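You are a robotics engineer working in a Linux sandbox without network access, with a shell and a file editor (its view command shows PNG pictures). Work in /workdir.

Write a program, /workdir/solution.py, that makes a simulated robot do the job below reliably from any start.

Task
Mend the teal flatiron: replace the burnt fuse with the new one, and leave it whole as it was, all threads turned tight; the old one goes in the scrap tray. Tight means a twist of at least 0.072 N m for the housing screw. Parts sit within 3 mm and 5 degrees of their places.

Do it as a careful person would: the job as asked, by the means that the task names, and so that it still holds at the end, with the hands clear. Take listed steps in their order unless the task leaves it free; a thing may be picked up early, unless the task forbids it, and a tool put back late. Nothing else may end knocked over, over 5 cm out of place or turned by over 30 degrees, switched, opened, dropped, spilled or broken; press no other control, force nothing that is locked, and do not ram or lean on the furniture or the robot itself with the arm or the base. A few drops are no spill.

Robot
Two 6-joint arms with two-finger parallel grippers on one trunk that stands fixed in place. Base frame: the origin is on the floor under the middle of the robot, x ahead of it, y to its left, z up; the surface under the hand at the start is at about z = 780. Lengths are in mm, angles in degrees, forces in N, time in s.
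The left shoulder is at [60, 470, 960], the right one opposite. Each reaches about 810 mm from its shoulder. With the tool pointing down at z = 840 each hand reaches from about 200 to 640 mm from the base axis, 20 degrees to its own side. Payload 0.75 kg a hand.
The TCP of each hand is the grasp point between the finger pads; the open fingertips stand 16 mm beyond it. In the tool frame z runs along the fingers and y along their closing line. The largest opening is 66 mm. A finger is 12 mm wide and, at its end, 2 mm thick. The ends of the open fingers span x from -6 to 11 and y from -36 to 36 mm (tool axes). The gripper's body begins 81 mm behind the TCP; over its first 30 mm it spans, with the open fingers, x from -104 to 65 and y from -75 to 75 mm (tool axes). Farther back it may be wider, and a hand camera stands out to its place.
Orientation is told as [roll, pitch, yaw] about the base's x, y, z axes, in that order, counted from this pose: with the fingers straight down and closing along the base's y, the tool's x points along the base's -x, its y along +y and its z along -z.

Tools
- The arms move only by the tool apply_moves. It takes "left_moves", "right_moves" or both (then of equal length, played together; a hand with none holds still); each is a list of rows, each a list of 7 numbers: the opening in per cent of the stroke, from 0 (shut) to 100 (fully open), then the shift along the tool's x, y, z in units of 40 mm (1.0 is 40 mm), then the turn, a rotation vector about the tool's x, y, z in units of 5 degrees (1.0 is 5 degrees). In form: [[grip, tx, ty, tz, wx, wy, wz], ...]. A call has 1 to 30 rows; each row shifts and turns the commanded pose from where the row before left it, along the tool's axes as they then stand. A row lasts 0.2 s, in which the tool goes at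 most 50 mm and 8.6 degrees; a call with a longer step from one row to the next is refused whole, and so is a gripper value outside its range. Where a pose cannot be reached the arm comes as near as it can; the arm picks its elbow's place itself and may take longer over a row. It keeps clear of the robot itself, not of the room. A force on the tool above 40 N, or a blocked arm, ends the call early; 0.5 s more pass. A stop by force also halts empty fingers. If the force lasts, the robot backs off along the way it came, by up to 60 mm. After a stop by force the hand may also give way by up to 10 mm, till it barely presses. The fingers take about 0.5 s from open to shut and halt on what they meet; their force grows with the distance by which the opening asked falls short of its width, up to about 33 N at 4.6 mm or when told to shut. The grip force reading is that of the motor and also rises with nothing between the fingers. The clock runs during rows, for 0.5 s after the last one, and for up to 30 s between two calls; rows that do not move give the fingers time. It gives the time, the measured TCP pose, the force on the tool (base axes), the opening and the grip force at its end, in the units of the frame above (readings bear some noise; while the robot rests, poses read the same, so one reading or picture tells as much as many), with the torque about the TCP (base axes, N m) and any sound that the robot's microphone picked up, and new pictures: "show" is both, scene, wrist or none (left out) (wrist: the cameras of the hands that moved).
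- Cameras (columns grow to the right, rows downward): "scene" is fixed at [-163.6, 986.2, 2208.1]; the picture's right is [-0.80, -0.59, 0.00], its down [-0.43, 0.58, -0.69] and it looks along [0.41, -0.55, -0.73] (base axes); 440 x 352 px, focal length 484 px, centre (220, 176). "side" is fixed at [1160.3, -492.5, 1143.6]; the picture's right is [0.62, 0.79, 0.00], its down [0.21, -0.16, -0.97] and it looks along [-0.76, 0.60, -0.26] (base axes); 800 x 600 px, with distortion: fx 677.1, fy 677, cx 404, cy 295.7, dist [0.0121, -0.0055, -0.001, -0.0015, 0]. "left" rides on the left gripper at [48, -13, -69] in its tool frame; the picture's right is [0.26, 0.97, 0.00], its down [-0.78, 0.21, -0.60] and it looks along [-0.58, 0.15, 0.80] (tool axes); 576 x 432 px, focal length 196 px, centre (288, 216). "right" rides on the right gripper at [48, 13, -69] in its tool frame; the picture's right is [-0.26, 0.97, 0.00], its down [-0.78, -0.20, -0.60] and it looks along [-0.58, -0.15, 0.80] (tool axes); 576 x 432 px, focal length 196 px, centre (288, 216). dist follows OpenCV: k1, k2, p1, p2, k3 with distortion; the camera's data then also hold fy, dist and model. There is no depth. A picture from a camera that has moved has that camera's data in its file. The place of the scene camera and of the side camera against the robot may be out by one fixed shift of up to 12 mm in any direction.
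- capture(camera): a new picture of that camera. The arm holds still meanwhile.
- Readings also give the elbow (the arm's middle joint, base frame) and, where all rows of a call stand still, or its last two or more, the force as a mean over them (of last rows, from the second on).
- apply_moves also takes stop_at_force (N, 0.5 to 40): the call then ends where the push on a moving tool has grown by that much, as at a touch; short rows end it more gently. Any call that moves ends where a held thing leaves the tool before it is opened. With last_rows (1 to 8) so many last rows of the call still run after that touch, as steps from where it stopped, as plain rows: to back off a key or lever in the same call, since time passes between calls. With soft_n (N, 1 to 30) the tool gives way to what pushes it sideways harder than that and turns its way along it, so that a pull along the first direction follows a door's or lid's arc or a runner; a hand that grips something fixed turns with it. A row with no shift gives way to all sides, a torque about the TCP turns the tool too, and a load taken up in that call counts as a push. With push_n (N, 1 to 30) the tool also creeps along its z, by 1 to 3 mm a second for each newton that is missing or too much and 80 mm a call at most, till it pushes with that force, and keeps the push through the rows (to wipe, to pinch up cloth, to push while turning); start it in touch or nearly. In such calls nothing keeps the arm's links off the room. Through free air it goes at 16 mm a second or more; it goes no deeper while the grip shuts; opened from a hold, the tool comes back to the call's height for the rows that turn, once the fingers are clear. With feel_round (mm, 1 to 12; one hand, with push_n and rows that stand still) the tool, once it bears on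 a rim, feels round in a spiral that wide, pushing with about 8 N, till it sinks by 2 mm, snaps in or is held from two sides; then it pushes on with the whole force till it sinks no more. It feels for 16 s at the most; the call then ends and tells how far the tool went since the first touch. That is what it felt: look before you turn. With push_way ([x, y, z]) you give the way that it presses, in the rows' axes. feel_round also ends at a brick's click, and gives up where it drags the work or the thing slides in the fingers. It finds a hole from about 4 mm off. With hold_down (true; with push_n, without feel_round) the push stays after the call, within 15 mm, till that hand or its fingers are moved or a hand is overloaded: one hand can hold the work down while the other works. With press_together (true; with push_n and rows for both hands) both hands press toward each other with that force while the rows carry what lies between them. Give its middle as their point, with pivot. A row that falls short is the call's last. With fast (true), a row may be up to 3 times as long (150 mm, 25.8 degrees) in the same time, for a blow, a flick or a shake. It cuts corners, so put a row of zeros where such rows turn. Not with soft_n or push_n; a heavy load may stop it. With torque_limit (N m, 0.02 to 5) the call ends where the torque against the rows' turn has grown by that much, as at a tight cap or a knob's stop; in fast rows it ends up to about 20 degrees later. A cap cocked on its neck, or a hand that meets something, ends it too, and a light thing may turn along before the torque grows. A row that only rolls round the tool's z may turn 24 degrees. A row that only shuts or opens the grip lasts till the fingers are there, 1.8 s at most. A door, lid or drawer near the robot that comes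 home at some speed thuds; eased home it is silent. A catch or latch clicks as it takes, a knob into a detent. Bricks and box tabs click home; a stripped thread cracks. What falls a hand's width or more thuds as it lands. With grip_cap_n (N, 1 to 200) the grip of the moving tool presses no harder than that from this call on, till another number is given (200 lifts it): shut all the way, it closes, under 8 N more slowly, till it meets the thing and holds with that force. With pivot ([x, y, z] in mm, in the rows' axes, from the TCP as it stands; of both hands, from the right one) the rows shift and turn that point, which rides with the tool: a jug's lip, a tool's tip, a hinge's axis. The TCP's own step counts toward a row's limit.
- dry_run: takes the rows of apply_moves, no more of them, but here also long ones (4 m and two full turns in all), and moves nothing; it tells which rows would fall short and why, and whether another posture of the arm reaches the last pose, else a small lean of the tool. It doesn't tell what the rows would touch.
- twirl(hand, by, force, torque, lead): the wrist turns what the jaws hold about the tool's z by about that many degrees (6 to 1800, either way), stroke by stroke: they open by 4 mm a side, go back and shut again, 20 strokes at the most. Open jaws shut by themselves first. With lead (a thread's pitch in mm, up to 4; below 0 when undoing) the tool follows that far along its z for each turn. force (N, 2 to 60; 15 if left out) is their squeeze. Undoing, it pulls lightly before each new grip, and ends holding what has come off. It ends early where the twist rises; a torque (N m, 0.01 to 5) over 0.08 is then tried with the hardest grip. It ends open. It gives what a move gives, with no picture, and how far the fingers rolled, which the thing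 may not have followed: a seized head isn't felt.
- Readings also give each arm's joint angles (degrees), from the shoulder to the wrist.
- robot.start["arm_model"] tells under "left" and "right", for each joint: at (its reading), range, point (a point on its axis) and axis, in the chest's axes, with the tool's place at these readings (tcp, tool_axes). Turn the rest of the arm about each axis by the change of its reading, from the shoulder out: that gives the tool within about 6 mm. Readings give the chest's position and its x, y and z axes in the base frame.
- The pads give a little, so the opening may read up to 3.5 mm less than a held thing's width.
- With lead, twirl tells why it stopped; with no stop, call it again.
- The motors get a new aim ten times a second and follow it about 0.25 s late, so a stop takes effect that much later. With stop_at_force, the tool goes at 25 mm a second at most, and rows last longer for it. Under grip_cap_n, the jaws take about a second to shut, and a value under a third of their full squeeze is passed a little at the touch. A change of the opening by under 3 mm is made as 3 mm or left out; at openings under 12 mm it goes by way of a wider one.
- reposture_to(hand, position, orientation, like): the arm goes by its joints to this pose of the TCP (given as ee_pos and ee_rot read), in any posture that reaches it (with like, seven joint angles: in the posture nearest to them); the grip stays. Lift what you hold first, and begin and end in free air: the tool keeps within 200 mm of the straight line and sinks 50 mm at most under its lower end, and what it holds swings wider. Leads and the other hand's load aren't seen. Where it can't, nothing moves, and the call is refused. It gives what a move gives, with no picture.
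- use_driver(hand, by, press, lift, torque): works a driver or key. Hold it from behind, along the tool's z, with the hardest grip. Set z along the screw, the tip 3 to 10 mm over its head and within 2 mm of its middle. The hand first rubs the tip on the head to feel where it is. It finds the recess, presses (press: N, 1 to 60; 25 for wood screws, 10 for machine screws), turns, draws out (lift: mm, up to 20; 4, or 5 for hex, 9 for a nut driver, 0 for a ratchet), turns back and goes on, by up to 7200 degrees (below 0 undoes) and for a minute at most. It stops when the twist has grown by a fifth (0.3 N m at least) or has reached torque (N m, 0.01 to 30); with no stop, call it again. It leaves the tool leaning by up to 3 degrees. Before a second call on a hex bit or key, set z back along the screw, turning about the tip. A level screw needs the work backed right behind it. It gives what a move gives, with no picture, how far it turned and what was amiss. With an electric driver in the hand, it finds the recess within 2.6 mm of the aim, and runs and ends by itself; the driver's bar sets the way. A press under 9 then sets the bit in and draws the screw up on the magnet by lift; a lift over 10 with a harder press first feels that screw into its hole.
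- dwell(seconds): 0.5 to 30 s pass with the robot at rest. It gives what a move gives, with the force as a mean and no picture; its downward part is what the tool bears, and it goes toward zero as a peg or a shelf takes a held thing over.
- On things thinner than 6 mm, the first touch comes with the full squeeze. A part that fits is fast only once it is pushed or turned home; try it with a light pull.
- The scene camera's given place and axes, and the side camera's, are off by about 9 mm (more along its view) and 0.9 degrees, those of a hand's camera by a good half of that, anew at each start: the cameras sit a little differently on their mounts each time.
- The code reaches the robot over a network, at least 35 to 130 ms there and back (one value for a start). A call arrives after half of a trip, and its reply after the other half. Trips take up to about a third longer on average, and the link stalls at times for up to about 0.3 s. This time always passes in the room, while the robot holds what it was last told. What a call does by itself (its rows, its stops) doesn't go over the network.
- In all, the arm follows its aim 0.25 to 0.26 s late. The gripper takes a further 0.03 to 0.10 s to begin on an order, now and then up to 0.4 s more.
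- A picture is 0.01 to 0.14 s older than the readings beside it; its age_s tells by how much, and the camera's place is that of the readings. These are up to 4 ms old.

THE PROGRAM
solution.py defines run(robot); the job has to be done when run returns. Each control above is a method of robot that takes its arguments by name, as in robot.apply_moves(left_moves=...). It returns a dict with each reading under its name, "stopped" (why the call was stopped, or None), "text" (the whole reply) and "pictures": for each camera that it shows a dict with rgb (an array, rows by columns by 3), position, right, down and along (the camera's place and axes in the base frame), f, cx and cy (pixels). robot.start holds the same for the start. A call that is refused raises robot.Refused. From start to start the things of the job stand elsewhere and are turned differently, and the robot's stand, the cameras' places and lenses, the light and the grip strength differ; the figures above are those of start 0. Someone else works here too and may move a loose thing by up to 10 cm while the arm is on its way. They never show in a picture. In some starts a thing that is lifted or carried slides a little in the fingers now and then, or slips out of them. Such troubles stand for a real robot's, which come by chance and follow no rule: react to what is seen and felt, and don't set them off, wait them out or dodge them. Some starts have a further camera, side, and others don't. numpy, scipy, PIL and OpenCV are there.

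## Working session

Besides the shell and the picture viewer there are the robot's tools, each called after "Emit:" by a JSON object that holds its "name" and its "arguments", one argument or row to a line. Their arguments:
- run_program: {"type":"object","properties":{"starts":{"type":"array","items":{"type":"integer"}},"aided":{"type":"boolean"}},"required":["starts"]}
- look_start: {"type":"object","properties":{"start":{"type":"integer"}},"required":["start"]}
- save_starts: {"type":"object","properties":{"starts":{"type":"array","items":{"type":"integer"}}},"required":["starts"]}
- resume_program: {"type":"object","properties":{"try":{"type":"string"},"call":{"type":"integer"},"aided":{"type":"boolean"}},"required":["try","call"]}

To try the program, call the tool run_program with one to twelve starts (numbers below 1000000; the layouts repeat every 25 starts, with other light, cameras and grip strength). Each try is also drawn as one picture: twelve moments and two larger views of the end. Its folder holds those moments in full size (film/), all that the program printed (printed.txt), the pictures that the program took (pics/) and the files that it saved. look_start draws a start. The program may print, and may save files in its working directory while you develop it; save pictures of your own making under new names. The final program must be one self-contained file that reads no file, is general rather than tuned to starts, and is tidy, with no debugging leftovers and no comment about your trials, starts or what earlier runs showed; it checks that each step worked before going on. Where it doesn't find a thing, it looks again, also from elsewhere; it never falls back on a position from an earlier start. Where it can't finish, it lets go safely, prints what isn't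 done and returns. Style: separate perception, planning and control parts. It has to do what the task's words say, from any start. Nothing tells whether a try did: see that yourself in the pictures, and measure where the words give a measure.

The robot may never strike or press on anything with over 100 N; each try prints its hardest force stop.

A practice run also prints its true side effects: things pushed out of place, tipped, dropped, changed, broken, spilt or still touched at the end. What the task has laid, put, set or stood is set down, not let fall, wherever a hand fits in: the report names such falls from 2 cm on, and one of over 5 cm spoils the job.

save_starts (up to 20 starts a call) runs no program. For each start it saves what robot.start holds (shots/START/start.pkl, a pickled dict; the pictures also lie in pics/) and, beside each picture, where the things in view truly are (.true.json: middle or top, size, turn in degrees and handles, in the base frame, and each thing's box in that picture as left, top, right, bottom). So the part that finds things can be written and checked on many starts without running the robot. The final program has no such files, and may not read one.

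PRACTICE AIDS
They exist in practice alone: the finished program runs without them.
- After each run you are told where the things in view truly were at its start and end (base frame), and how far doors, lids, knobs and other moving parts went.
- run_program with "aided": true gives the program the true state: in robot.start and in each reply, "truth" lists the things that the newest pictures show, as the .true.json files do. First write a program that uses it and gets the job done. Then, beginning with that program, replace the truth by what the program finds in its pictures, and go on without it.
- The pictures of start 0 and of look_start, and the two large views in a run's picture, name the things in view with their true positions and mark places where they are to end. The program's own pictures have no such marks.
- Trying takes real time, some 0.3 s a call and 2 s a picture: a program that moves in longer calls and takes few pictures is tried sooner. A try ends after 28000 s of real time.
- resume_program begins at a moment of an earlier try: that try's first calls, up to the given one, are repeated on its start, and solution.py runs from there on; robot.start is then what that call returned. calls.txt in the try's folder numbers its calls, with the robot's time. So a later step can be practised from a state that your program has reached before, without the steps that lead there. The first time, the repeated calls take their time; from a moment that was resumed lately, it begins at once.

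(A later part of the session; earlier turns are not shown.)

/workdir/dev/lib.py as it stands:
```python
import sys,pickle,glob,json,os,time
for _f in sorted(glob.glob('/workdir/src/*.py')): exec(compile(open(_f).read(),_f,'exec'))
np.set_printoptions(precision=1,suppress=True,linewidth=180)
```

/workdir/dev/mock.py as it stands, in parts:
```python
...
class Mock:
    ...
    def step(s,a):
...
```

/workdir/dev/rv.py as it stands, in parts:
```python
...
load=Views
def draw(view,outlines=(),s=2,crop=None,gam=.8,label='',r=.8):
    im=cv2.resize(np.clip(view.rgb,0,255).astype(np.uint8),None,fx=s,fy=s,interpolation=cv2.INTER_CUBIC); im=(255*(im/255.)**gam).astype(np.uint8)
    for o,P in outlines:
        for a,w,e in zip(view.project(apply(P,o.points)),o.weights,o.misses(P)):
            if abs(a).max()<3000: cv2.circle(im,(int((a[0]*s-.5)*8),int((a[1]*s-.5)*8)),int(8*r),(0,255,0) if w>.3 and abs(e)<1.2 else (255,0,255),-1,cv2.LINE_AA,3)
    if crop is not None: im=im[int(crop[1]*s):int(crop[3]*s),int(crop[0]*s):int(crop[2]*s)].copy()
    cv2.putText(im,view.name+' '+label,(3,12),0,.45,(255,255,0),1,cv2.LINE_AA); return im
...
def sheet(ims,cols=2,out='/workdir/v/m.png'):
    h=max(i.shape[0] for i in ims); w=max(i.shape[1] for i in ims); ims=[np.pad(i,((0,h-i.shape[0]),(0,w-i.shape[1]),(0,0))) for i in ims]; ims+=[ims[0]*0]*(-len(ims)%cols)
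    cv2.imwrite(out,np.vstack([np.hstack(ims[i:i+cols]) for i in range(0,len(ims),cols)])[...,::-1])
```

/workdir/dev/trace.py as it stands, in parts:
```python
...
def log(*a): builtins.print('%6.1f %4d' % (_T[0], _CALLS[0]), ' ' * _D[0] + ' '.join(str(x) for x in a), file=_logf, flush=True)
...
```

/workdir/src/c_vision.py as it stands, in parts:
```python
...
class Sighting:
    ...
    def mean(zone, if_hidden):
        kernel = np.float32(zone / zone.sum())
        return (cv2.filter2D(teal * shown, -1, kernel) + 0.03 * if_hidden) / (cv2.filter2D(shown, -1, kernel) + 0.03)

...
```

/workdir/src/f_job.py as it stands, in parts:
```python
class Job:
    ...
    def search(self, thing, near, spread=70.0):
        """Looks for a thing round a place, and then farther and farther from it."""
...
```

View /workdir/v/m.png

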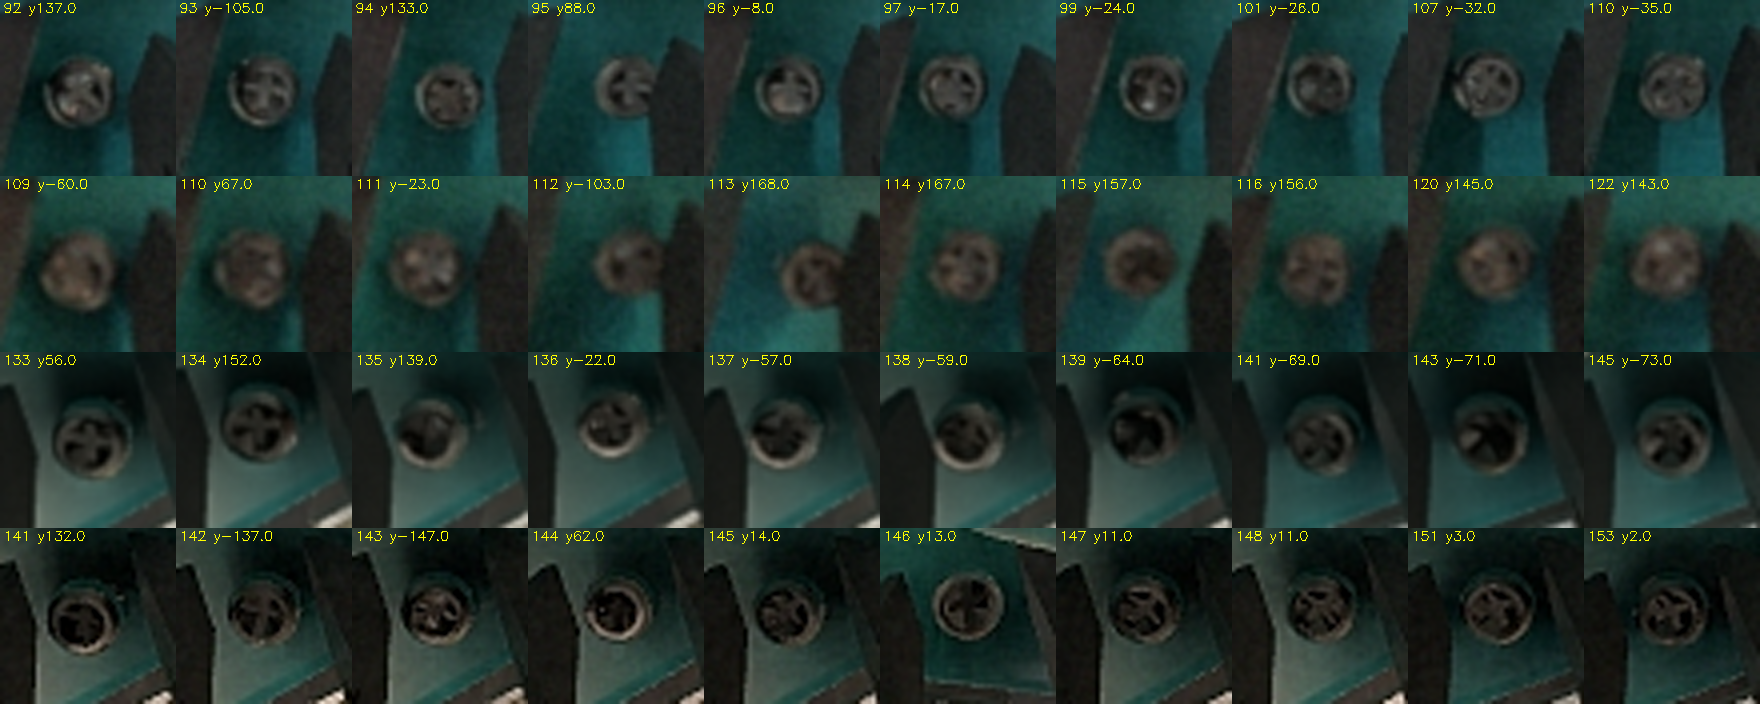

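```bash
cd /workdir; cat > dev/t_res2.py <<'E'
import re,glob,sys,numpy as np
for d in sorted(glob.glob('runs/058_*')+glob.glob('runs/063_*')):
    L=open(d+'/log.txt').read().splitlines(); step=None; out={}; phase=0
    for l in L:
        m=re.search(r'== (undo|turn) the (\w+)',l)
        if m: step=m.group(1)+' '+m.group(2); phase=phase if step in out else 0
        if '<resists' in l: phase=1
        m=re.search(r'<strokes \[3,([-\d.]+),13.50,([\d.]+)\].*tz ([-\d.]+) gap ([\d.]+)',l)
        if m and step.startswith('turn'):
            out.setdefault(step,{}).setdefault(('H' if float(m.group(2))==0 else 'L')+str(phase),[]).append(float(m.group(3)))
    for k,v in out.items():
        print(d[5:],k,' '.join('%s n%d %.3f±%.3f'%(p,len(x),np.mean(x if p!='L0' else x[:12]),np.std(x if p!='L0' else x[:12])) for p,x in v.items()))
E
python3 dev/t_res2.py; sed -n 1,30p runs/063_start180/calls.txt | cut -c1-200 | head -5
```

```text
058_start125 turn nose L0 n23 -0.025±0.020 H1 n3 -0.107±0.025
058_start125 turn rear L0 n22 -0.030±0.028 L1 n3 -0.025±0.042 H1 n3 -0.089±0.021
058_start127 turn nose L0 n22 -0.030±0.025 H1 n6 -0.121±0.018 L1 n1 0.014±0.000
058_start127 turn rear L0 n23 -0.026±0.029 H1 n3 -0.130±0.029
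058_start129 turn nose L0 n22 -0.018±0.028 L1 n4 -0.015±0.011 H1 n3 -0.083±0.050
058_start129 turn rear L0 n22 -0.014±0.025 H1 n3 -0.089±0.020
058_start130 turn nose L0 n23 -0.030±0.022 L1 n13 -0.031±0.022 H1 n3 -0.107±0.010
058_start130 turn rear L0 n24 -0.037±0.021 H1 n3 -0.059±0.017
058_start133 turn nose L0 n24 -0.046±0.034 L1 n3 0.002±0.027 H1 n3 -0.111±0.020
058_start133 turn rear L0 n65 -0.039±0.026 L1 n7 0.000±0.027
058_start135 turn nose L0 n22 -0.025±0.026 L1 n13 -0.020±0.039 H1 n8 -0.082±0.029
058_start135 turn rear L0 n22 -0.027±0.036 H1 n6 -0.087±0.032 L1 n1 -0.048±0.000
058_start147 turn nose L0 n3 -0.000±0.036
063_start175 turn nose L0 n32 0.000±0.021
063_start176 turn nose L0 n23 -0.047±0.017 L1 n17 -0.037±0.038 H1 n19 -0.078±0.026
063_start176 turn rear L0 n23 -0.040±0.021 L1 n4 -0.050±0.019 H1 n6 -0.070±0.032
063_start177 turn nose L0 n23 -0.032±0.027 L1 n12 -0.035±0.029 H1 n12 -0.075±0.031
063_start177 turn rear L0 n23 -0.036±0.030 H1 n6 -0.118±0.026
063_start178 turn nose L0 n23 -0.034±0.029 H1 n6 -0.104±0.022
063_start178 turn rear L0 n25 -0.039±0.035 L1 n8 -0.022±0.022 H1 n6 -0.107±0.014
063_start180 turn nose L0 n22 -0.023±0.030 L1 n2 -0.011±0.003 H1 n6 -0.077±0.013
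063_start180 turn rear L0 n24 -0.042±0.028 H1 n6 -0.140±0.021
063_start185 turn nose L0 n23 -0.033±0.019 L1 n61 -0.030±0.027 H1 n37 -0.087±0.029
063_start187 turn nose L0 n23 -0.028±0.033 L1 n64 -0.028±0.030 H1 n31 -0.078±0.037
063_start191 turn nose L0 n24 -0.030±0.024 L1 n32 -0.035±0.033 H1 n22 -0.061±0.042
063_start191 turn rear L0 n22 -0.040±0.022 L1 n5 -0.022±0.013 H1 n6 -0.103±0.022
063_start192 turn nose L0 n29 0.000±0.027
063_start197 turn nose L0 n23 -0.028±0.019 L1 n2 -0.004±0.029 H1 n6 -0.104±0.022
063_start197 turn rear L0 n82 -0.066±0.030
063_start198 turn nose L0 n23 -0.041±0.019 H1 n18 -0.077±0.025 L1 n9 -0.041±0.039
063_start198 turn rear L0 n25 -0.021±0.024 H1 n25 -0.098±0.024 L1 n34 -0.037±0.026
1 0.9 s reposture_to
2 1.6 s reposture_to
3 8.4 s apply_moves
4 9.6 s apply_moves
5 10.3 s reposture_to
```

```bash
cd /workdir; cat > dev/t_res3.py <<'E'
import re,glob,sys,numpy as np
A=[];B=[];C=[]
for d in sorted(glob.glob('runs/058_*')+glob.glob('runs/063_*')):
    L=open(d+'/log.txt').read().splitlines(); step=None; out={}
    for l in L:
        m=re.search(r'== (undo|turn) the (\w+)',l)
        if m: step=m.group(1)+' '+m.group(2)
        m=re.search(r'<strokes \[3,([-\d.]+),13.50,([\d.]+)\].*F\[(.*)\] tz ([-\d.]+) gap ([\d.]+)',l)
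        if m and step.startswith('undo'):
            out.setdefault(step,{}).setdefault(('H' if float(m.group(2))==0 else 'L'),[]).append(float(m.group(4)))
    for k,v in out.items():
        A+=v['H'][:1];B+=v['H'][1:2];C+=v.get('L',[])[:12]
for x in (A,B,C): print(len(x),np.mean(x).round(3),np.std(x).round(3))
E
python3 dev/t_res3.py; grep -n -A14 ">turn_screw" runs/063_start187/log.txt | sed -n 1,5p | cut -c1-200; grep -n "fingers do not get the" runs/063_start*/log.txt
```

```text
48 0.047 0.03
48 0.049 0.027
576 0.03 0.027
199: 388.8  191 >turn_screw stance(left nose lean 16 to 0 sw 22.5) 0.25
200- 391.8  194   <settle [412.2 220.3 880.3] e[ 0.6 -0.2 -0.2 -0.1 -0.2  0.1] F[-0.9 -1.3 -1.3] tz -0.005 gap 15.3 
201- 400.6  203   <sink [-0.57,True] [412.6 220.7 865.3] e[ 1.   0.2 -0.6  0.1 -0.2  0.1] F[-0.3  2.3  9.5] tz -0.001 gap 15.1 
202- 400.6  203  <ready [412.6 220.7 865.3] e[ 1.   0.2 -0.6  0.1 -0.2  0.1] F[-0.3  2.3  9.5] tz -0.001 gap 15.1 
203- 406.9  204  <strokes [3,-24.00,13.50,0.00] [411.4 218.5 865.4]  F[ 0.6 -0.6  7.1] tz 0.081 gap 7.7 
runs/063_start175/log.txt:953:1892.0 1051  ** Mishap the fingers do not get the nose screw
runs/063_start175/log.txt:1003:1957.4 1093  ** Mishap the fingers do not get the nose screw
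runs/063_start175/log.txt:1053:2032.3 1143  ** Mishap the fingers do not get the nose screw
runs/063_start175/log.txt:1103:2100.7 1187  ** Mishap the fingers do not get the nose screw
runs/063_start175/log.txt:1154:2171.6 1235  ** Mishap the fingers do not get the nose screw
runs/063_start175/log.txt:1204:2239.5 1280  ** Mishap the fingers do not get the nose screw
runs/063_start175/log.txt:1254:2310.0 1328  ** Mishap the fingers do not get the nose screw
runs/063_start175/log.txt:1304:2384.6 1379  ** Mishap the fingers do not get the nose screw
runs/063_start175/log.txt:1305:2384.6 1379 ** Stuck the fingers do not get the nose screw
runs/063_start183/log.txt:346: 708.5  335  ** Mishap the fingers do not get the rear screw
runs/063_start183/log.txt:858:1822.1  973  ** Mishap the fingers do not get the nose screw
runs/063_start183/log.txt:890:1863.1 1003  ** Mishap the fingers do not get the nose screw
runs/063_start183/log.txt:913:1892.9 1027  ** Mishap the fingers do not get the nose screw
runs/063_start183/log.txt:962:1957.7 1070  ** Mishap the fingers do not get the nose screw
runs/063_start183/log.txt:1010:2020.2 1112  ** Mishap the fingers do not get the nose screw
runs/063_start183/log.txt:1051:2077.6 1154  ** Mishap the fingers do not get the nose screw
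runs/063_start183/log.txt:1098:2129.3 1189  ** Mishap the fingers do not get the nose screw
runs/063_start183/log.txt:1099:2129.3 1189 ** Stuck the fingers do not get the nose screw
runs/063_start187/log.txt:268: 618.9  280  ** Mishap the fingers do not get the nose screw
runs/063_start191/log.txt:252: 557.1  258  ** Mishap the fingers do not get the nose screw
runs/063_start192/log.txt:333: 695.4  351  ** Mishap the fingers do not get the rear screw
runs/063_start192/log.txt:1361:2571.1 1614  ** Mishap the fingers do not get the nose screw
runs/063_start192/log.txt:1411:2639.2 1661  ** Mishap the fingers do not get the nose screw
runs/063_start192/log.txt:1461:2711.2 1714  ** Mishap the fingers do not get the nose screw
runs/063_start192/log.txt:1513:2788.3 1770  ** Mishap the fingers do not get the nose screw
runs/063_start192/log.txt:1564:2860.6 1822  ** Mishap the fingers do not get the nose screw
runs/063_start192/log.txt:1614:2926.8 1867  ** Mishap the fingers do not get the nose screw
runs/063_start192/log.txt:1663:2995.9 1913  ** Mishap the fingers do not get the nose screw
runs/063_start192/log.txt:1713:3071.8 1968  ** Mishap the fingers do not get the nose screw
runs/063_start192/log.txt:1714:3071.8 1968 ** Stuck the fingers do not get the nose screw
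runs/063_start197/log.txt:302: 665.6  324  ** Mishap the fingers do not get the rear screw
runs/063_start197/log.txt:400: 838.4  455  ** Mishap the fingers do not get the rear screw
runs/063_start197/log.txt:1534:3428.3 1712  ** Mishap the fingers do not get the rear screw
runs/063_start198/log.txt:270: 608.6  283  ** Mishap the fingers do not get the nose screw
```

```bash
cd /workdir; python3 dev/turns.py 063_start197 | grep rear | cut -c1-2600; grep -n "== turn the rear" runs/063_start197/log.txt; sed -n '/== turn the rear/,$p' runs/063_start197/log.txt | grep -v "left the tool" | sed -n 1,70p | cut -c1-190
```

```text
063_start197 rear 42:14/72 z850 43:41/144 z850 44:121/216 z851 46:134/288 z851 49:337/432 z851 50:348/504 z851 51:382/576 z851 52:624/725 z851 53:643/799 z851 54:669/874 z851 55:697/948 z851 59:847/1020 z852 61:875/1092 z852 62:885/1164 z852 64:1010/1236 z852 66:1039/1308 z852 67:1079/1380 z852 68:1105/1452 z852 69:1278/1526 z852 70:1406/1824 z853 71:1460/1973 z853 72:1658/2345 z853 73:1875/2717 z854 74:2081/3089 z854 75:2282/3461 z855 76:2452/3758 z855 77:2676/4130 z855 78:2803/4502 z855 79:3274/4874 z855 80:3533/5246 z855 81:3802/5618 z855 82:4043/5990 z855 83:4295/6362 z855 84:4512/6660 z855 99:4432/6660 z821 125:4510/6660 z873 147:4434/6511 z855 148:4360/6362 z855 149:4240/6139 z855 150:4196/6065 z854 151:4145/5916 z854 152:4011/5544 z854 153:3907/5321 z854 154:3724/4949 z853 155:3573/4577 z853 156:3423/4279 z853 157:3311/3982 z852 158:3244/3684 z852 159:3101/3312 z852 160:3011/3089 z852 161:2950/2866 z852 162:2898/2717 z852 163:2831/2568 z851 164:2794/2494 z851 165:2805/2345 z851 166:2782/2270 z851 167:2745/2122 z851 168:2745/2047 z851 169:2696/1973 z851 170:2646/1750 z851 171:2582/1526 z851 172:2539/1452 z851 173:2471/1303 z851 174:2431/1229 z851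 175:2445/1154 z851 176:2427/1080 z851 179:2391/1006 z850 180:2348/857 z850 181:2346/708 z850 182:2345/559 z850
1229:2615.1 1365 == turn the rear screw tight wall 4150
1535:3428.3 1712 == turn the rear screw tight wall 5358
2615.1 1365 == turn the rear screw tight wall 4150
2615.1 1365 >stand_over rear
2615.1 1365  <turning_stance stance(right rear lean 44 to 130 sw 12.399999999999999) 
2621.1 1367   <travel left [ 309.   492.4 1080.4] e[-1.  -1.1  0.4  0.  -0.   0.2] F[-0.1  0.8 -1.2] tz 0.030 gap 14.0 
2633.6 1370   <travel right [499.6  73.7 936.7] e[ 0.8 -0.5 -6.8 -0.5  0.3 -0.2] F[ 1.4  2.4 -0.8] tz -0.012 gap 29.6 
2633.6 1371   VIEW 145 right screw [504, 82, 855] y-80.0 t0| screw [506, 271, 850] y-156.0 t0| needle [506, 245, 843] y72.0 t0| burnt fuse [567, -137, 804] y90.0 t0
2633.6 1371   sight iron q0.88 n243 d [ 1.  -0.2  0.5 -0.   0.3 -0.1] sd [0.3 0.1 0.3 0.1 0.2 0.1]
2633.6 1371  <locate iron [507.  178.5 855.5] [506.8 186.3 788.8] y88.9 t0.3 
2637.4 1374  <grip [30.00,1] [499.8  73.1 876. ]  F[0.8 0.9 1.6] tz 0.021 gap 29.6 
2637.4 1375  VIEW 146 right screw [504, 83, 855] y-79.0 t0| screw [506, 272, 850] y-156.0 t0
2637.4 1375  sight iron q0.86 n229 d [ 0.3 -0.2  0.3  0.1  0.2  0.2] sd [0.3 0.1 0.2 0.1 0.2 0.1]
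2637.4 1375  head [-0.7  0.2] in tool [-7.4 -0.4 19.1]
2637.4 1375  head [-0.7 -0.4] in tool [-7.4 -0.4 19.1]
2637.4 1375 >turn_screw stance(right rear lean 44 to 130 sw 12.399999999999999) -0.30
2640.7 1378   <settle [499.2  72.9 875.4] e[-0.3 -0.5  0.5 -0.2  0.  -0.2] F[ 2.8  5.2 -2.6] tz -0.008 gap 16.0 
2645.8 1383   <sink [1.26,True] [500.6  74.  864.8] e[ 1.1  0.6  1.3 -0.3 -0.6  0.3] F[-1.8 -2.2  5.7] tz -0.078 gap 15.6 
2645.8 1383  <ready [500.6  74.  864.8] e[ 1.1  0.6  1.3 -0.3 -0.6  0.3] F[-1.8 -2.2  5.7] tz -0.078 gap 15.6 
2654.8 1385  <strokes [3,24.80,13.50,5.50] [501.   73.1 864.9]  F[0.8 2.  0.2] tz -0.049 gap 8.2 
2663.0 1386  <strokes [3,24.80,13.50,5.50] [501.5  72.7 865.9]  F[-2.  -4.  -0.4] tz -0.122 gap 7.8 
2663.9 1387  <grip [13.50,1] [501.5  72.9 866.4]  F[ 0.  -0.6  0. ] tz -0.016 gap 14.0 
2663.9 1388  VIEW 147 right screw [505, 81, 855] y-156.0 t0| screw [506, 270, 850] y-155.0 t0| needle [506, 243, 843] y72.0 t0| soleplate [506, 175, 822] y90.0 t0
2663.9 1388  sight iron q0.86 n178 d [ 1.  -0.5  0.2  0.2  0.2  0.4] sd [0.3 0.1 0.2 0.1 0.2 0.1]
2663.9 1388  head [-1.  -0.7] in tool [-2.   0.1 11.8]
2663.9 1388  head [-1. -1.] in tool [-2.   0.1 11.8]
2667.1 1391   <settle [499.6  71.2 867.5] e[-0.6 -0.6  0.3 -0.2  0.  -0.1] F[ 2.4  3.5 -1.8] tz -0.037 gap 14.0 
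2670.2 1394   <sink [1.51,True] [501.3  71.8 864.7] e[ 1.1  0.   1.5  0.5 -0.2  0.1] F[-1.  -4.2  4.4] tz -0.069 gap 14.0 
2670.2 1394  <ready [501.3  71.8 864.7] e[ 1.1  0.   1.5  0.5 -0.2  0.1] F[-1.  -4.2  4.4] tz -0.069 gap 14.0 
2678.2 1396  <strokes [3,24.80,13.50,5.50] [501.5  71.4 865.7]  F[-1.5 -1.8 -0.5] tz -0.068 gap 7.8 
2685.9 1397  <strokes [3,24.80,13.50,5.50] [503.3  70.9 866.6]  F[-0.8 -1.3  0.8] tz -0.067 gap 7.8 
2686.7 1398  <grip [13.50,1] [502.7  71.1 866.5]  F[ 0.1  0.1 -0.1] tz 0.021 gap 13.7 
2686.7 1399  VIEW 148 right screw [507, 80, 855] y131.0 t0| screw [505, 269, 850] y-154.0 t0| needle [506, 242, 843] y72.0 t0| soleplate [506, 173, 822] y91.0 t0
2686.7 1399  sight iron q0.86 n183 d [ 1.8 -0.2  0.4  0.2  0.3  0.7] sd [0.3 0.1 0.2 0.1 0.2 0.1]
2686.7 1399  head [-1. -1.] in tool [-1.3  0.3 12.6]
2686.7 1399  head [-1.  -1.3] in tool [-1.3  0.3 12.6]
2689.0 1401   <sink [1.30,True] [503.   70.2 864.8] e[ 0.8  0.   1.3 -0.2 -0.5  0.4] F[-4.  -4.6  5.9] tz -0.056 gap 13.7 
2689.0 1401  <ready [503.   70.2 864.8] e[ 0.8  0.   1.3 -0.2 -0.5  0.4] F[-4.  -4.6  5.9] tz -0.056 gap 13.7 
2698.0 1403  <strokes [3,24.80,13.50,5.50] [502.7  70.  865.4]  F[-0.4 -1.3  0.3] tz -0.035 gap 7.8 
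2706.4 1404  <strokes [3,24.80,13.50,5.50] [503.5  69.9 866.1]  F[0.7 1.3 1.7] tz -0.048 gap 7.8 
2713.5 1405  <strokes [3,24.80,13.50,5.50] [504.1  69.4 866.8]  F[1.5 1.  0.2] tz -0.065 gap 7.0 
2714.3 1406  <grip [13.50,1] [503.8  69.5 866.7]  F[ 0.9  0.8 -0.3] tz 0.007 gap 14.0 
2714.3 1407  VIEW 149 right screw [507, 78, 855] y11.0 t0| screw [503, 267, 850] y-154.0 t0| needle [503, 240, 843] y75.0 t0| soleplate [505, 171, 822] y91.0 t0
2714.3 1407  sight iron q0.87 n176 d [-0.6 -0.4  0.4  0.2  0.3  0.7] sd [0.3 0.1 0.2 0.1 0.2 0.1]
2714.3 1407  head [-1. -1.] in tool [-2.6 -0.3 12. ]
2714.3 1407  head [-1.  -1.3] in tool [-2.6 -0.3 12. ]
2716.5 1409   <settle [501.7  68.3 868.6] e[ 0.1  0.1  1.2  0.1 -0.1  0.2] F[ 5.5  7.3 -0.6] tz -0.014 gap 14.0 
2719.4 1412   <sink [1.32,True] [502.1  68.9 864.8] e[ 0.5  0.7  1.3  0.5 -0.4  0.1] F[-3.8 -4.8  3.7] tz 0.018 gap 13.7 
2719.4 1412  <ready [502.1  68.9 864.8] e[ 0.5  0.7  1.3  0.5 -0.4  0.1] F[-3.8 -4.8  3.7] tz 0.018 gap 13.7 
2728.5 1414  <strokes [3,24.80,13.50,5.50] [503.5  67.9 865.6]  F[-0.1 -0.1  0.4] tz -0.075 gap 8.2 
2729.4 1415  <grip [13.50,1] [503.1  67.3 865.1]  F[-0.5 -1.1 -0.6] tz -0.049 gap 14.0 
2729.4 1416  VIEW 150 right screw [507, 77, 854] y-32.0 t0| screw [502, 266, 850] y-154.0 t0| needle [503, 239, 843] y75.0 t0
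2729.4 1416  sight iron q0.86 n180 d [1.6 0.4 0.3 0.2 0.3 0.2] sd [0.3 0.1 0.2 0.1 0.2 0.1]
2729.4 1416  head [-0.7 -0.7] in tool [-0.2 -0.6 12.5]
2729.4 1416  head [-0.7 -0.7] in tool [-0.2 -0.6 12.5]
2731.8 1418   <sink [1.22,True] [503.1  69.1 864.5] e[ 0.3  1.3  1.2  0.4 -0.7  0.2] F[-1.4 -0.9  4.9] tz -0.034 gap 13.7 
2731.8 1418  <ready [503.1  69.1 864.5] e[ 0.3  1.3  1.2  0.4 -0.7  0.2] F[-1.4 -0.9  4.9] tz -0.034 gap 13.7 
2739.8 1420  <strokes [3,24.80,13.50,5.50] [503.6  68.1 865. ]  F[-1.7 -2.8 -0.1] tz -0.070 gap 7.8 
2747.6 1421  <strokes [3,24.80,13.50,5.50] [504.3  68.6 866.3]  F[1.1 1.7 0.2] tz -0.122 gap 7.0 
2748.5 1422  <grip [13.50,1] [504.3  68.4 866.1]  F[ 0.6  0.1 -0.8] tz 0.005 gap 14.0 
2748.5 1423  VIEW 151 right screw [507, 77, 854] y-84.0 t0| screw [504, 266, 850] y-154.0 t0| needle [505, 239, 843] y75.0 t0| soleplate [506, 171, 822] y91.0 t0
2748.5 1423  sight iron q0.86 n183 d [ 1.2  0.9  0.3  0.2  0.2 -0.7] sd [0.3 0.1 0.2 0.1 0.2 0.1]
2748.5 1423  head [-1.  -1.3] in tool [-2.8 -0.7 11.9]
2748.5 1423  head [-0.7 -1.3] in tool [-2.8 -0.7 11.9]
2753.6 1428   <settle [501.5  67.3 866.1] e[-0.4 -0.  -1.2 -0.1 -0.1 -0.1] F[-4.6 -6.4 -0.1] tz -0.031 gap 14.0 
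2755.6 1430   <sink [1.68,True] [502.2  68.2 865. ] e[ 0.4  0.9  1.7 -0.1 -0.1 -0.1] F[-0.5 -0.1  3.6] tz -0.041 gap 14.0 
2755.6 1430  <ready [502.2  68.2 865. ] e[ 0.4  0.9  1.7 -0.1 -0.1 -0.1] F[-0.5 -0.1  3.6] tz -0.041 gap 14.0 
2763.6 1432  <strokes [3,24.80,13.50,5.50] [502.2  67.9 865.2]  F[-0.2 -1.1  0. ] tz -0.012 gap 8.2 
2770.8 1433  <strokes [3,24.80,13.50,5.50] [503.3  67.4 866.4]  F[1.  1.9 2.7] tz -0.064 gap 7.8 
2778.4 1434  <strokes [3,24.80,13.50,5.50] [502.7  67.2 865.4]  F[-1.4 -3.   0. ] tz -0.075 gap 7.8 
2786.4 1435  <strokes [3,24.80,13.50,5.50] [503.1  67.8 867.1]  F[1.7 2.7 0.7] tz -0.005 gap 7.4 
2794.4 1436  <strokes [3,24.80,13.50,5.50] [503.8  67.6 868.9]  F[-2.8 -1.5 -0.8] tz -0.001 gap 5.1 
```

```bash
cd /workdir; for d in runs/063_*; do echo "$d $(grep -h '<turning_stance' $d/log.txt | sed 's/.*stance(//' | sort -u | cut -c1-44 | tr '\n' ' ')"; done; grep -n "def can_stand" -A75 src/d_plan.py
```

```text
runs/063_start175 left nose lean 16 to 0 sw 22.5)  right rear lean 16 to 180 sw 22.5)  
runs/063_start176 left nose lean 16 to 0 sw 22.5)  right rear lean 16 to 180 sw 22.5)  
runs/063_start177 left nose lean 16 to 0 sw 22.5)  right rear lean 16 to 180 sw 22.5)  
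runs/063_start178 left nose lean 16 to 0 sw 22.5)  right rear lean 18 to 170 sw 22.5)  
runs/063_start180 left nose lean 16 to 0 sw 22.5)  right rear lean 16 to 180 sw 22.5)  
runs/063_start183 left nose lean 16 to 0 sw 22.5)  right rear lean 36 to 160 sw 15.6)  right rear lean 38 to 150 sw 14.799999999999 
runs/063_start185 left nose lean 16 to 0 sw 22.5)  right rear lean 16 to 180 sw 22.5)  
runs/063_start187 left nose lean 16 to 0 sw 22.5)  right rear lean 20 to 180 sw 22.0)  
runs/063_start191 left nose lean 16 to 0 sw 22.5)  right rear lean 16 to 180 sw 22.5)  
runs/063_start192 left nose lean 16 to 0 sw 22.5)  right rear lean 28 to 160 sw 18)  right rear lean 28 to 170 sw 18.799999999999 
runs/063_start197 left nose lean 16 to 0 sw 22.5)  right rear lean 44 to 130 sw 12.399999999999 right rear lean 44 to 160 sw 12.399999999999 
runs/063_start198 left nose lean 16 to 0 sw 22.5)  right rear lean 16 to 180 sw 22.5)  
382:    def can_stand(self, arm, poses, opening):
383-        iron = self.bench.iron
384-        obstacles = self.obstacles(iron) + [Thing([HANDLE, NEEDLE], iron.pose)]
385-        return all(reachable(arm, raised(pose, 15)) and clearance(hand_of(pose, opening), obstacles, 10) > 4.3
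386-                   for pose in poses)
387-
388-    def stances(self, end, arms, swings):
389-        for arm, lean, swing, aside in itertools.product(arms, range(16, 45, 2), swings, range(-50, 51, 10)):
390-            yield Stance(arm, end, lean, aside + 180 * (end == "rear"), min(swing, 30 - 0.4 * lean))
391-
392-    def strain(self, stance):
393-        """A cost for stretching the arm, which then shakes."""
394-        return 0.02 * max(stance.arm.calibration.stretch(stance_pose(stance, self.bench.iron.pose)) - 540, 0) ** 2
395-
396-    def turning_stance(self, end):
397-        """How to stand over a screw to turn it: upright, in line with the iron and with a wide swing; or None."""
398-        def cost(stance):
399-            return stance.lean - 0.9 * stance.swing + 0.05 * abs(wrap(2 * stance.toward)) + self.strain(stance)
400-
401-        for stance in sorted(self.stances(end, self.arms, (22.5, 18, 14)), key=cost):
402-            poses = [stance_pose(stance, self.bench.iron.pose, side * stance.swing) for side in (1, -1, 0)]
403-            if self.can_stand(stance.arm, poses, 14):
404-                return stance
405-        return None
406-
407-    def cradle(self, start, shifts, opening):
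408-        """A pose at a screw from which to lead its head through some shifts, closing across its lean; or None."""
409-        axis, options = unit(shifts[0] + 8 * UP), []
410-        for stance in self.stances(start.end, [start.arm], (0,)):
411-            cost = stance.lean + self.strain(stance)
412-            for roll in (0, 22, -22, 45, -45):
413-                pose = cradle_pose(stance, self.bench.iron.pose, roll, opening)
414-                options.append((cost + 0.2 * abs(roll) + 120 * abs(pose[:3, 1] @ axis), pose))
415-        for _, pose in sorted(options, key=lambda option: option[0]):
416-            if self.can_stand(start.arm, [shifted(pose, shift) for shift in shifts], opening):
417-                return pose
418-        return None
419-
420-    # Places
421-
422-    def spots(self, part, taken, margin=11):
423-        """Poses at which a part can stand on the bare board, the snuggest first."""
424-        chart = self.bench.map
425-        free = chart.bare.copy()
426-        for thing in taken:
427-            free &= ~chart.covered(thing, 3)
428-        centre = np.array(free.shape) // 2
429-        origin = apply(self.bench.board.pose, chart.cells[tuple(centre)])
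430-        found, overhang = [], max(0.2 * (part.size - 225), -15)
431-        for yaw in heading(self.bench.board.pose) + np.arange(0, 360, 30):
432-            thing = part.at(self.bench.laid(part, origin, yaw))
433-
434-            def count(cells, width, beyond):
435-                stamp = chart.covered(thing, width).astype(np.float32)
436-                padded = np.pad(cells.astype(np.float32), np.c_[centre, free.shape - centre - 1], constant_values=beyond)
437-                return cv2.matchTemplate(padded, stamp, cv2.TM_CCORR)
438-
439-            fits = (count(~free, margin, 0) < 0.5) & (count(free & False, -overhang, 1) < 0.5)
440-            room = count(free, 50, 0)
441-            found += [(room[i, j], yaw, apply(self.bench.board.pose, chart.cells[i, j]))
442-                      for i, j in 2 * np.argwhere(fits[::2, ::2])]
443-        return [self.bench.laid(part, place, yaw) for _, yaw, place in sorted(found, key=lambda spot: spot[0])]
444-
445-    def parking(self, parts, later=()):
446-        """A grip and a spot for the first of some parts, such that the others find room too; or None."""
447-        jobs = [(part, list(itertools.islice(self.steadied_first(part, self.first_grips(part)), 8))) for part in parts]
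448-        hands = [thing for part in list(parts) + list(later) for grip in self.first_grips(part)[:1]
449-                 for thing in hand_of((part if part in self.bench.loose else self.bench.iron).pose @ grip.pose, 50)]
450-        order = sorted(range(len(jobs)), key=lambda k: -jobs[k][0].size)
451-
452-        def arrange(moves, parked, used, margin, budget):
453-            if len(moves) == len(jobs):
454-                return moves
455-            part, grips = jobs[order[len(moves)]]
456-            spots = self.spots(part, self.bench.others(part) + parked, margin)
457-            obstacles = self.obstacles(part) + parked
```

```bash
cd /workdir; sed -n '/== put the heel/,$p' runs/063_start178/log.txt | grep -v "left the tool" | sed -n 1,45p | cut -c1-200; grep -n "heel" runs/063_start178/log.txt | cut -c1-220 | head -30
```

```text
2427.8 1305 == put the heel rest on wall 3751
2427.8 1305 >bring heel rest [[469.3  96.8 789.2] y90.2 t0.3] [[  0.1   0.1  25. ]
 [  0.1 -11.8  40. ]
 [  0.2 -19.7  66.1]]
2427.8 1305  <carry [move(grip(right lean 0 w 13.5 hd -90) -> [469.3  96.8 789.2] y90.2 t0.3),True] 
2427.8 1305   >pick heel rest grip(right lean 0 w 13.5 hd -90)
2427.8 1305    >close_on heel rest grip(right lean 0 w 13.5 hd -90)
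2434.1 1307      <travel left [ 309.1  493.7 1080. ] e[-0.9  0.2  0.  -0.1 -0.1  0.2] F[ 0.3 -0.2 -0.5] tz -0.020 gap 6.1 
2441.7 1309      <travel right [ 621.2 -279.9  910.7] e[ 1.6  1.3 -1.   0.  -0.4  0. ] F[5.4 2.4 0.8] tz -0.020 gap 26.7 
2441.7 1310      VIEW 136 right needle [457, 139, 841] y70.0 t0| heel rest [626, -199, 813] y81.0 t52
2441.7 1310      sight heel rest q0.05 n108 d [-0.2 -6.6 -0.1  0.   0.   0. ] sd [0.7 1.4 1.  0.4 0.4 1.9]
2441.7 1310      seek heel rest False
2441.7 1310      ** Mishap the heel rest is not where it had been
2454.5 1313 <travel right [ 570.7 -200.9  965.8] e[-0.4  2.5 -4.2  0.1  0.2  0.3] F[4.5 2.5 0.3] tz -0.031 gap 65.8 
2454.5 1314 VIEW 137 right screw [894, -104, 809] y120.0 t72
2459.7 1316 <travel right [ 583.6 -278.6  985. ] e[ 0.   0.3 -1.   0.1 -0.1  0.1] F[-0.8 -0.2 -1.8] tz -0.016 gap 65.8 
2459.7 1317 VIEW 138 right 
2465.8 1319 <travel right [ 623.2 -435.7 1000.7] e[ 0.5 -1.3 -0.4 -0.4 -0.2 -0.1] F[ 3.1 -1.3  1. ] tz 0.006 gap 65.8 
2465.8 1320 VIEW 139 right screw [926, -477, 809] y-140.0 t81
2465.8 1320 cands ['0.51 [ 629. -185.]', '0.48 [ 609. -212.]']
2465.8 1320 cands ['0.44 [ 609. -198.]', '0.41 [ 636. -192.]']
2465.8 1320 cands ['0.36 [ 629. -192.]', '0.36 [ 603. -192.]']
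2465.8 1320 cands ['0.32 [ 616. -205.]', '0.31 [ 583. -238.]']
2465.8 1320 sight heel rest q0.35 n36 d [ 1.7  2.  13.  -8.5 -0.5 -6.7] sd [4.4 1.8 3.2 3.  7.2 5.6]
2465.8 1320 sight heel rest q0.36 n39 d [ 0.8 -0.5  0.  -2.1 -0.7 -0.3] sd [4.7 1.8 2.7 2.8 7.  6.9]
2465.8 1320 sight heel rest q0.14 n310 d [-0.  -1.2 -3.4  2.   7.6  4.7] sd [0.5 0.4 0.5 1.  1.  0.6]
2465.8 1320 sight heel rest q0.16 n312 d [-0.2  0.8  0.7 -1.   1.4 -0. ] sd [0.6 0.5 0.6 1.2 1.  0.9]
2465.8 1320 sight heel rest q0.17 n326 d [ 13.6   1.9 -13.3   1.8 -14.9  -9.4] sd [0.5 0.4 0.5 1.3 1.1 0.8]
2465.8 1320 sight heel rest q0.15 n341 d [ 0.8  0.4 -0.8  2.  -1.4 -0.2] sd [0.6 0.6 0.8 1.7 1.6 0.7]
2465.8 1320 sight heel rest q0.10 n396 d [ 12.4  -1.6 -10.5   2.7 -11.   -3.5] sd [0.4 0.4 0.5 1.  0.8 0.6]
2465.8 1320 sight heel rest q0.10 n395 d [ 0.6  0.1 -0.3  0.   0.   0. ] sd [0.4 0.5 0.8 1.5 1.1 0.8]
2465.8 1320 sight heel rest q0.10 n248 d [-3.3  2.4  1.6  0.6  1.4 -4.6] sd [0.6 0.9 0.9 1.6 0.6 0.9]
2465.8 1320 sight heel rest q0.10 n270 d [ 0.2  0.3 -0.3  2.5  0.5  0. ] sd [0.8 1.  1.1 1.5 0.7 0.8]
2465.8 1320 sight heel rest q0.09 n425 d [ 6.7 -0.  -0.3  1.9 -4.8 -1.5] sd [0.4 0.5 0.6 1.1 0.5 0.5]
2465.8 1320 sight heel rest q0.09 n416 d [-0.9  0.3  0.6 -0.1 -0.1  0.3] sd [0.5 0.6 0.7 1.6 0.7 0.7]
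2465.8 1320 sight heel rest q0.08 n307 d [ 0.4  1.3 -1.1  3.5  1.2  4.8] sd [0.6 0.3 0.5 0.9 1.2 0.7]
2465.8 1320 sight heel rest q0.10 n261 d [ 1.2 -0.4 -0.6 -0.1 -1.5 -0.4] sd [1.  0.5 0.7 1.2 1.8 1.3]
2465.8 1320 sight heel rest q0.13 n252 d [-0.2  1.5 -2.4 -0.7  0.7  1.8] sd [0.4 0.5 0.6 0.8 0.6 0.6]
2465.8 1320 sight heel rest q0.15 n254 d [ 0.   0.1  0.5  0.5 -0.9  0.8] sd [0.4 0.5 0.7 0.9 0.7 0.7]
2465.8 1320 sight heel rest q0.10 n344 d [-0.3 -4.6  1.3 -6.8 -6.1 -0.1] sd [0.3 0.4 0.3 0.9 0.5 0.5]
2465.8 1320 sight heel rest q0.15 n347 d [-0.  -0.2  0.2 -0.8 -1.5 -1.2] sd [0.3 0.5 0.4 0.9 0.5 0.6]
2465.8 1320 sight heel rest q0.36 n42 d [ -0.3   2.3  -1.6  -4.2 -12.6  -2.1] sd [4.5 1.7 2.9 2.4 7.  4.7]
2465.8 1320 sight heel rest q0.34 n40 d [ 0.5 -1.9  0.4 -1.5 -0.5  0.1] sd [4.1 1.8 2.6 2.5 6.8 4.8]
2465.8 1320 sight heel rest q0.32 n48 d [ 1.6  1.8 -4.2 -3.2 -1.5 -4.3] sd [4.3 1.7 3.1 2.  6.8 4.4]
2465.8 1320 sight heel rest q0.32 n50 d [-0.7  0.6 -0.3 -0.4 -0.4 -0.1] sd [4.9 2.2 2.9 2.1 7.1 4.5]
121: 221.6   91 == take the heel rest off wall 367
126: 229.9   94  >pick heel rest grip(right lean 0 w 13.5 hd -90)
144: 272.8  120   >draw_out heel rest grip(right lean 0 w 13.5 hd -90)
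151: 292.6  131   VIEW 32 right heel rest [603, -279, 883] y90.0 t0| screw [917, -343, 823] yNone tNone| screw [939, -310, 823] yNone tNone
152: 292.6  131   sight heel rest q0.71 n74 d [ 0.1 -0.1  0.1 -0.2 -0.4 -0.5] sd [0.4 0.4 1.  1.  0.5 0.4]
159: 303.9  141   VIEW 33 right heel rest [602, -277, 837] y90.0 t0
160: 303.9  141   sight heel rest q0.75 n95 d [-0.3 -0.5 -1.1 -0.   0.   0.4] sd [0.3 0.3 0.6 0.3 0.3 0.4]
161: 303.9  141  <locate heel rest [ 622.5 -264.6  830.3] [ 619.1 -147.8  768.7] y91.6 t0.1 
936:1994.0 1037  VIEW 116 right screw [457, -20, 851] y51.0 t0| screw [456, 169, 850] y-152.0 t0| needle [456, 142, 843] y71.0 t0| heel rest [603, -277, 837] y90.0 t0| soleplate [457, 74, 822] y90.0 t0
1144:2427.8 1305 == put the heel rest on wall 3751
1145:2427.8 1305 >bring heel rest [[469.3  96.8 789.2] y90.2 t0.3] [[  0.1   0.1  25. ]
1149:2427.8 1305   >pick heel rest grip(right lean 0 w 13.5 hd -90)
1150:2427.8 1305    >close_on heel rest grip(right lean 0 w 13.5 hd -90)
1153:2441.7 1310      VIEW 136 right needle [457, 139, 841] y70.0 t0| heel rest [626, -199, 813] y81.0 t52
1154:2441.7 1310      sight heel rest q0.05 n108 d [-0.2 -6.6 -0.1  0.   0.   0. ] sd [0.7 1.4 1.  0.4 0.4 1.9]
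1155:2441.7 1310      seek heel rest False
1156:2441.7 1310      ** Mishap the heel rest is not where it had been
1167:2465.8 1320 sight heel rest q0.35 n36 d [ 1.7  2.  13.  -8.5 -0.5 -6.7] sd [4.4 1.8 3.2 3.  7.2 5.6]
1168:2465.8 1320 sight heel rest q0.36 n39 d [ 0.8 -0.5  0.  -2.1 -0.7 -0.3] sd [4.7 1.8 2.7 2.8 7.  6.9]
1169:2465.8 1320 sight heel rest q0.14 n310 d [-0.  -1.2 -3.4  2.   7.6  4.7] sd [0.5 0.4 0.5 1.  1.  0.6]
1170:2465.8 1320 sight heel rest q0.16 n312 d [-0.2  0.8  0.7 -1.   1.4 -0. ] sd [0.6 0.5 0.6 1.2 1.  0.9]
1171:2465.8 1320 sight heel rest q0.17 n326 d [ 13.6   1.9 -13.3   1.8 -14.9  -9.4] sd [0.5 0.4 0.5 1.3 1.1 0.8]
1172:2465.8 1320 sight heel rest q0.15 n341 d [ 0.8  0.4 -0.8  2.  -1.4 -0.2] sd [0.6 0.6 0.8 1.7 1.6 0.7]
1173:2465.8 1320 sight heel rest q0.10 n396 d [ 12.4  -1.6 -10.5   2.7 -11.   -3.5] sd [0.4 0.4 0.5 1.  0.8 0.6]
1174:2465.8 1320 sight heel rest q0.10 n395 d [ 0.6  0.1 -0.3  0.   0.   0. ] sd [0.4 0.5 0.8 1.5 1.1 0.8]
1175:2465.8 1320 sight heel rest q0.10 n248 d [-3.3  2.4  1.6  0.6  1.4 -4.6] sd [0.6 0.9 0.9 1.6 0.6 0.9]
1176:2465.8 1320 sight heel rest q0.10 n270 d [ 0.2  0.3 -0.3  2.5  0.5  0. ] sd [0.8 1.  1.1 1.5 0.7 0.8]
1177:2465.8 1320 sight heel rest q0.09 n425 d [ 6.7 -0.  -0.3  1.9 -4.8 -1.5] sd [0.4 0.5 0.6 1.1 0.5 0.5]
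1178:2465.8 1320 sight heel rest q0.09 n416 d [-0.9  0.3  0.6 -0.1 -0.1  0.3] sd [0.5 0.6 0.7 1.6 0.7 0.7]
1179:2465.8 1320 sight heel rest q0.08 n307 d [ 0.4  1.3 -1.1  3.5  1.2  4.8] sd [0.6 0.3 0.5 0.9 1.2 0.7]
```

```bash
cd /workdir; sed -n '/== turn the rear/,/== put the heel/p' runs/063_start178/log.txt | grep -E "==|travel|VIEW|!!" | grep -v "left the tool" | cut -c1-150 | tail -24; ls runs/063_start178/film; cat > dev/tmp.py <<'E'
exec(open('/workdir/dev/rv.py').read())
V=load('063_start178')
sheet([draw(V[k],s=1.3) for k in (33,116,133,136)],2)
E
python3 dev/tmp.py
```

```text
2143.1 1121  !! [] stopped in row 4 (right hand): the torque grew by the amount asked; the commanded pose is now the measured one F [0.3 0.3 1.3]
2160.8 1132  VIEW 123 right needle [456, 143, 843] y71.0 t0| soleplate [457, 75, 822] y91.0 t0
2178.8 1139  VIEW 124 right screw [457, -19, 850] y72.0 t0| soleplate [456, 74, 822] y90.0 t0
2193.3 1150  !! [] stopped in row 4 (right hand): the torque grew by the amount asked; the commanded pose is now the measured one F [2.  0.7 2.4]
2211.3 1161  VIEW 125 right screw [456, -19, 850] y72.0 t0| screw [456, 170, 850] y-152.0 t0| needle [456, 143, 843] y70.0 t0
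2223.1 1168  VIEW 126 right screw [455, -20, 850] y71.0 t0| screw [456, 169, 850] y-153.0 t0
2241.2 1173  VIEW 127 right screw [458, -22, 850] y73.0 t0| screw [453, 167, 850] y-151.0 t0| needle [454, 140, 843] y72.0 t0| soleplate [456, 72, 822
2259.3 1185  VIEW 128 right screw [458, -21, 850] y71.0 t0| screw [454, 168, 850] y-151.0 t0| needle [455, 141, 843] y72.0 t0| soleplate [456, 73, 822
2274.6 1198  !! [] stopped in row 4 (right hand): the torque grew by the amount asked; the commanded pose is now the measured one F [ 0.1 -0.2  0.3]
2287.1 1208  !! [] stopped in row 3 (right hand): the torque grew by the amount asked; the commanded pose is now the measured one F [0.9 0.9 4. ]
2302.6 1219  VIEW 129 right screw [457, -21, 850] y63.0 t0| screw [455, 168, 850] y-152.0 t1| needle [455, 141, 843] y71.0 t0
2314.5 1226  VIEW 130 right screw [456, -21, 850] y60.0 t0| screw [456, 168, 850] y-152.0 t0| needle [456, 142, 843] y71.0 t0| soleplate [456, 73, 822
2326.4 1233  VIEW 131 right screw [455, -21, 850] y59.0 t0| screw [456, 168, 850] y-152.0 t1
2340.3 1242  VIEW 132 right screw [453, -20, 850] y58.0 t0| screw [457, 169, 850] y-154.0 t0| needle [456, 142, 843] y70.0 t0| soleplate [455, 73, 822
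2351.3 1248  VIEW 133 right screw [454, -22, 850] y58.0 t0| screw [457, 167, 850] y-153.0 t1| needle [456, 140, 843] y70.0 t0| soleplate [456, 71, 822
2368.9 1261  VIEW 134 right screw [455, -22, 850] y58.0 t0| screw [458, 167, 850] y-153.0 t0| needle [457, 140, 843] y71.0 t0
2382.3 1273  !! [] stopped in row 3 (right hand): the torque grew by the amount asked; the commanded pose is now the measured one F [2.1 0.8 4.2]
2388.2 1278  !! [] stopped in row 4 (right hand): the torque grew by the amount asked; the commanded pose is now the measured one F [0.8 1.7 0.3]
2401.5 1290 == push the needle home wall 3727
2408.9 1292  <travel right [ 308.9 -493.9 1079.4] e[-1.1 -0.4 -0.6  0.1 -0.1  0. ] F[ 0.2 -0.2 -1.5] tz 0.020 gap 13.6 
2415.3 1294  <travel left [468.6 146.2 914.1] e[ 0.6 -0.4 -2.6 -0.  -0.2 -0.2] F[-0.3 -1.   0.1] tz -0.000 gap 20.0 
2415.3 1295  VIEW 135 left screw [454, -22, 850] y58.0 t0| screw [458, 166, 850] y-153.0 t0
2425.3 1303  !! ['heard: snap']  F [ 2.  -2.  16.8]
2427.8 1305 == put the heel rest on wall 3751
00_0s.png
01_136s.png
02_619s.png
03_1181s.png
04_1453s.png
05_1455s.png
06_1455s.png
07_1456s.png
08_1706s.png
09_2105s.png
10_2889s.png
11_3074s.png
```

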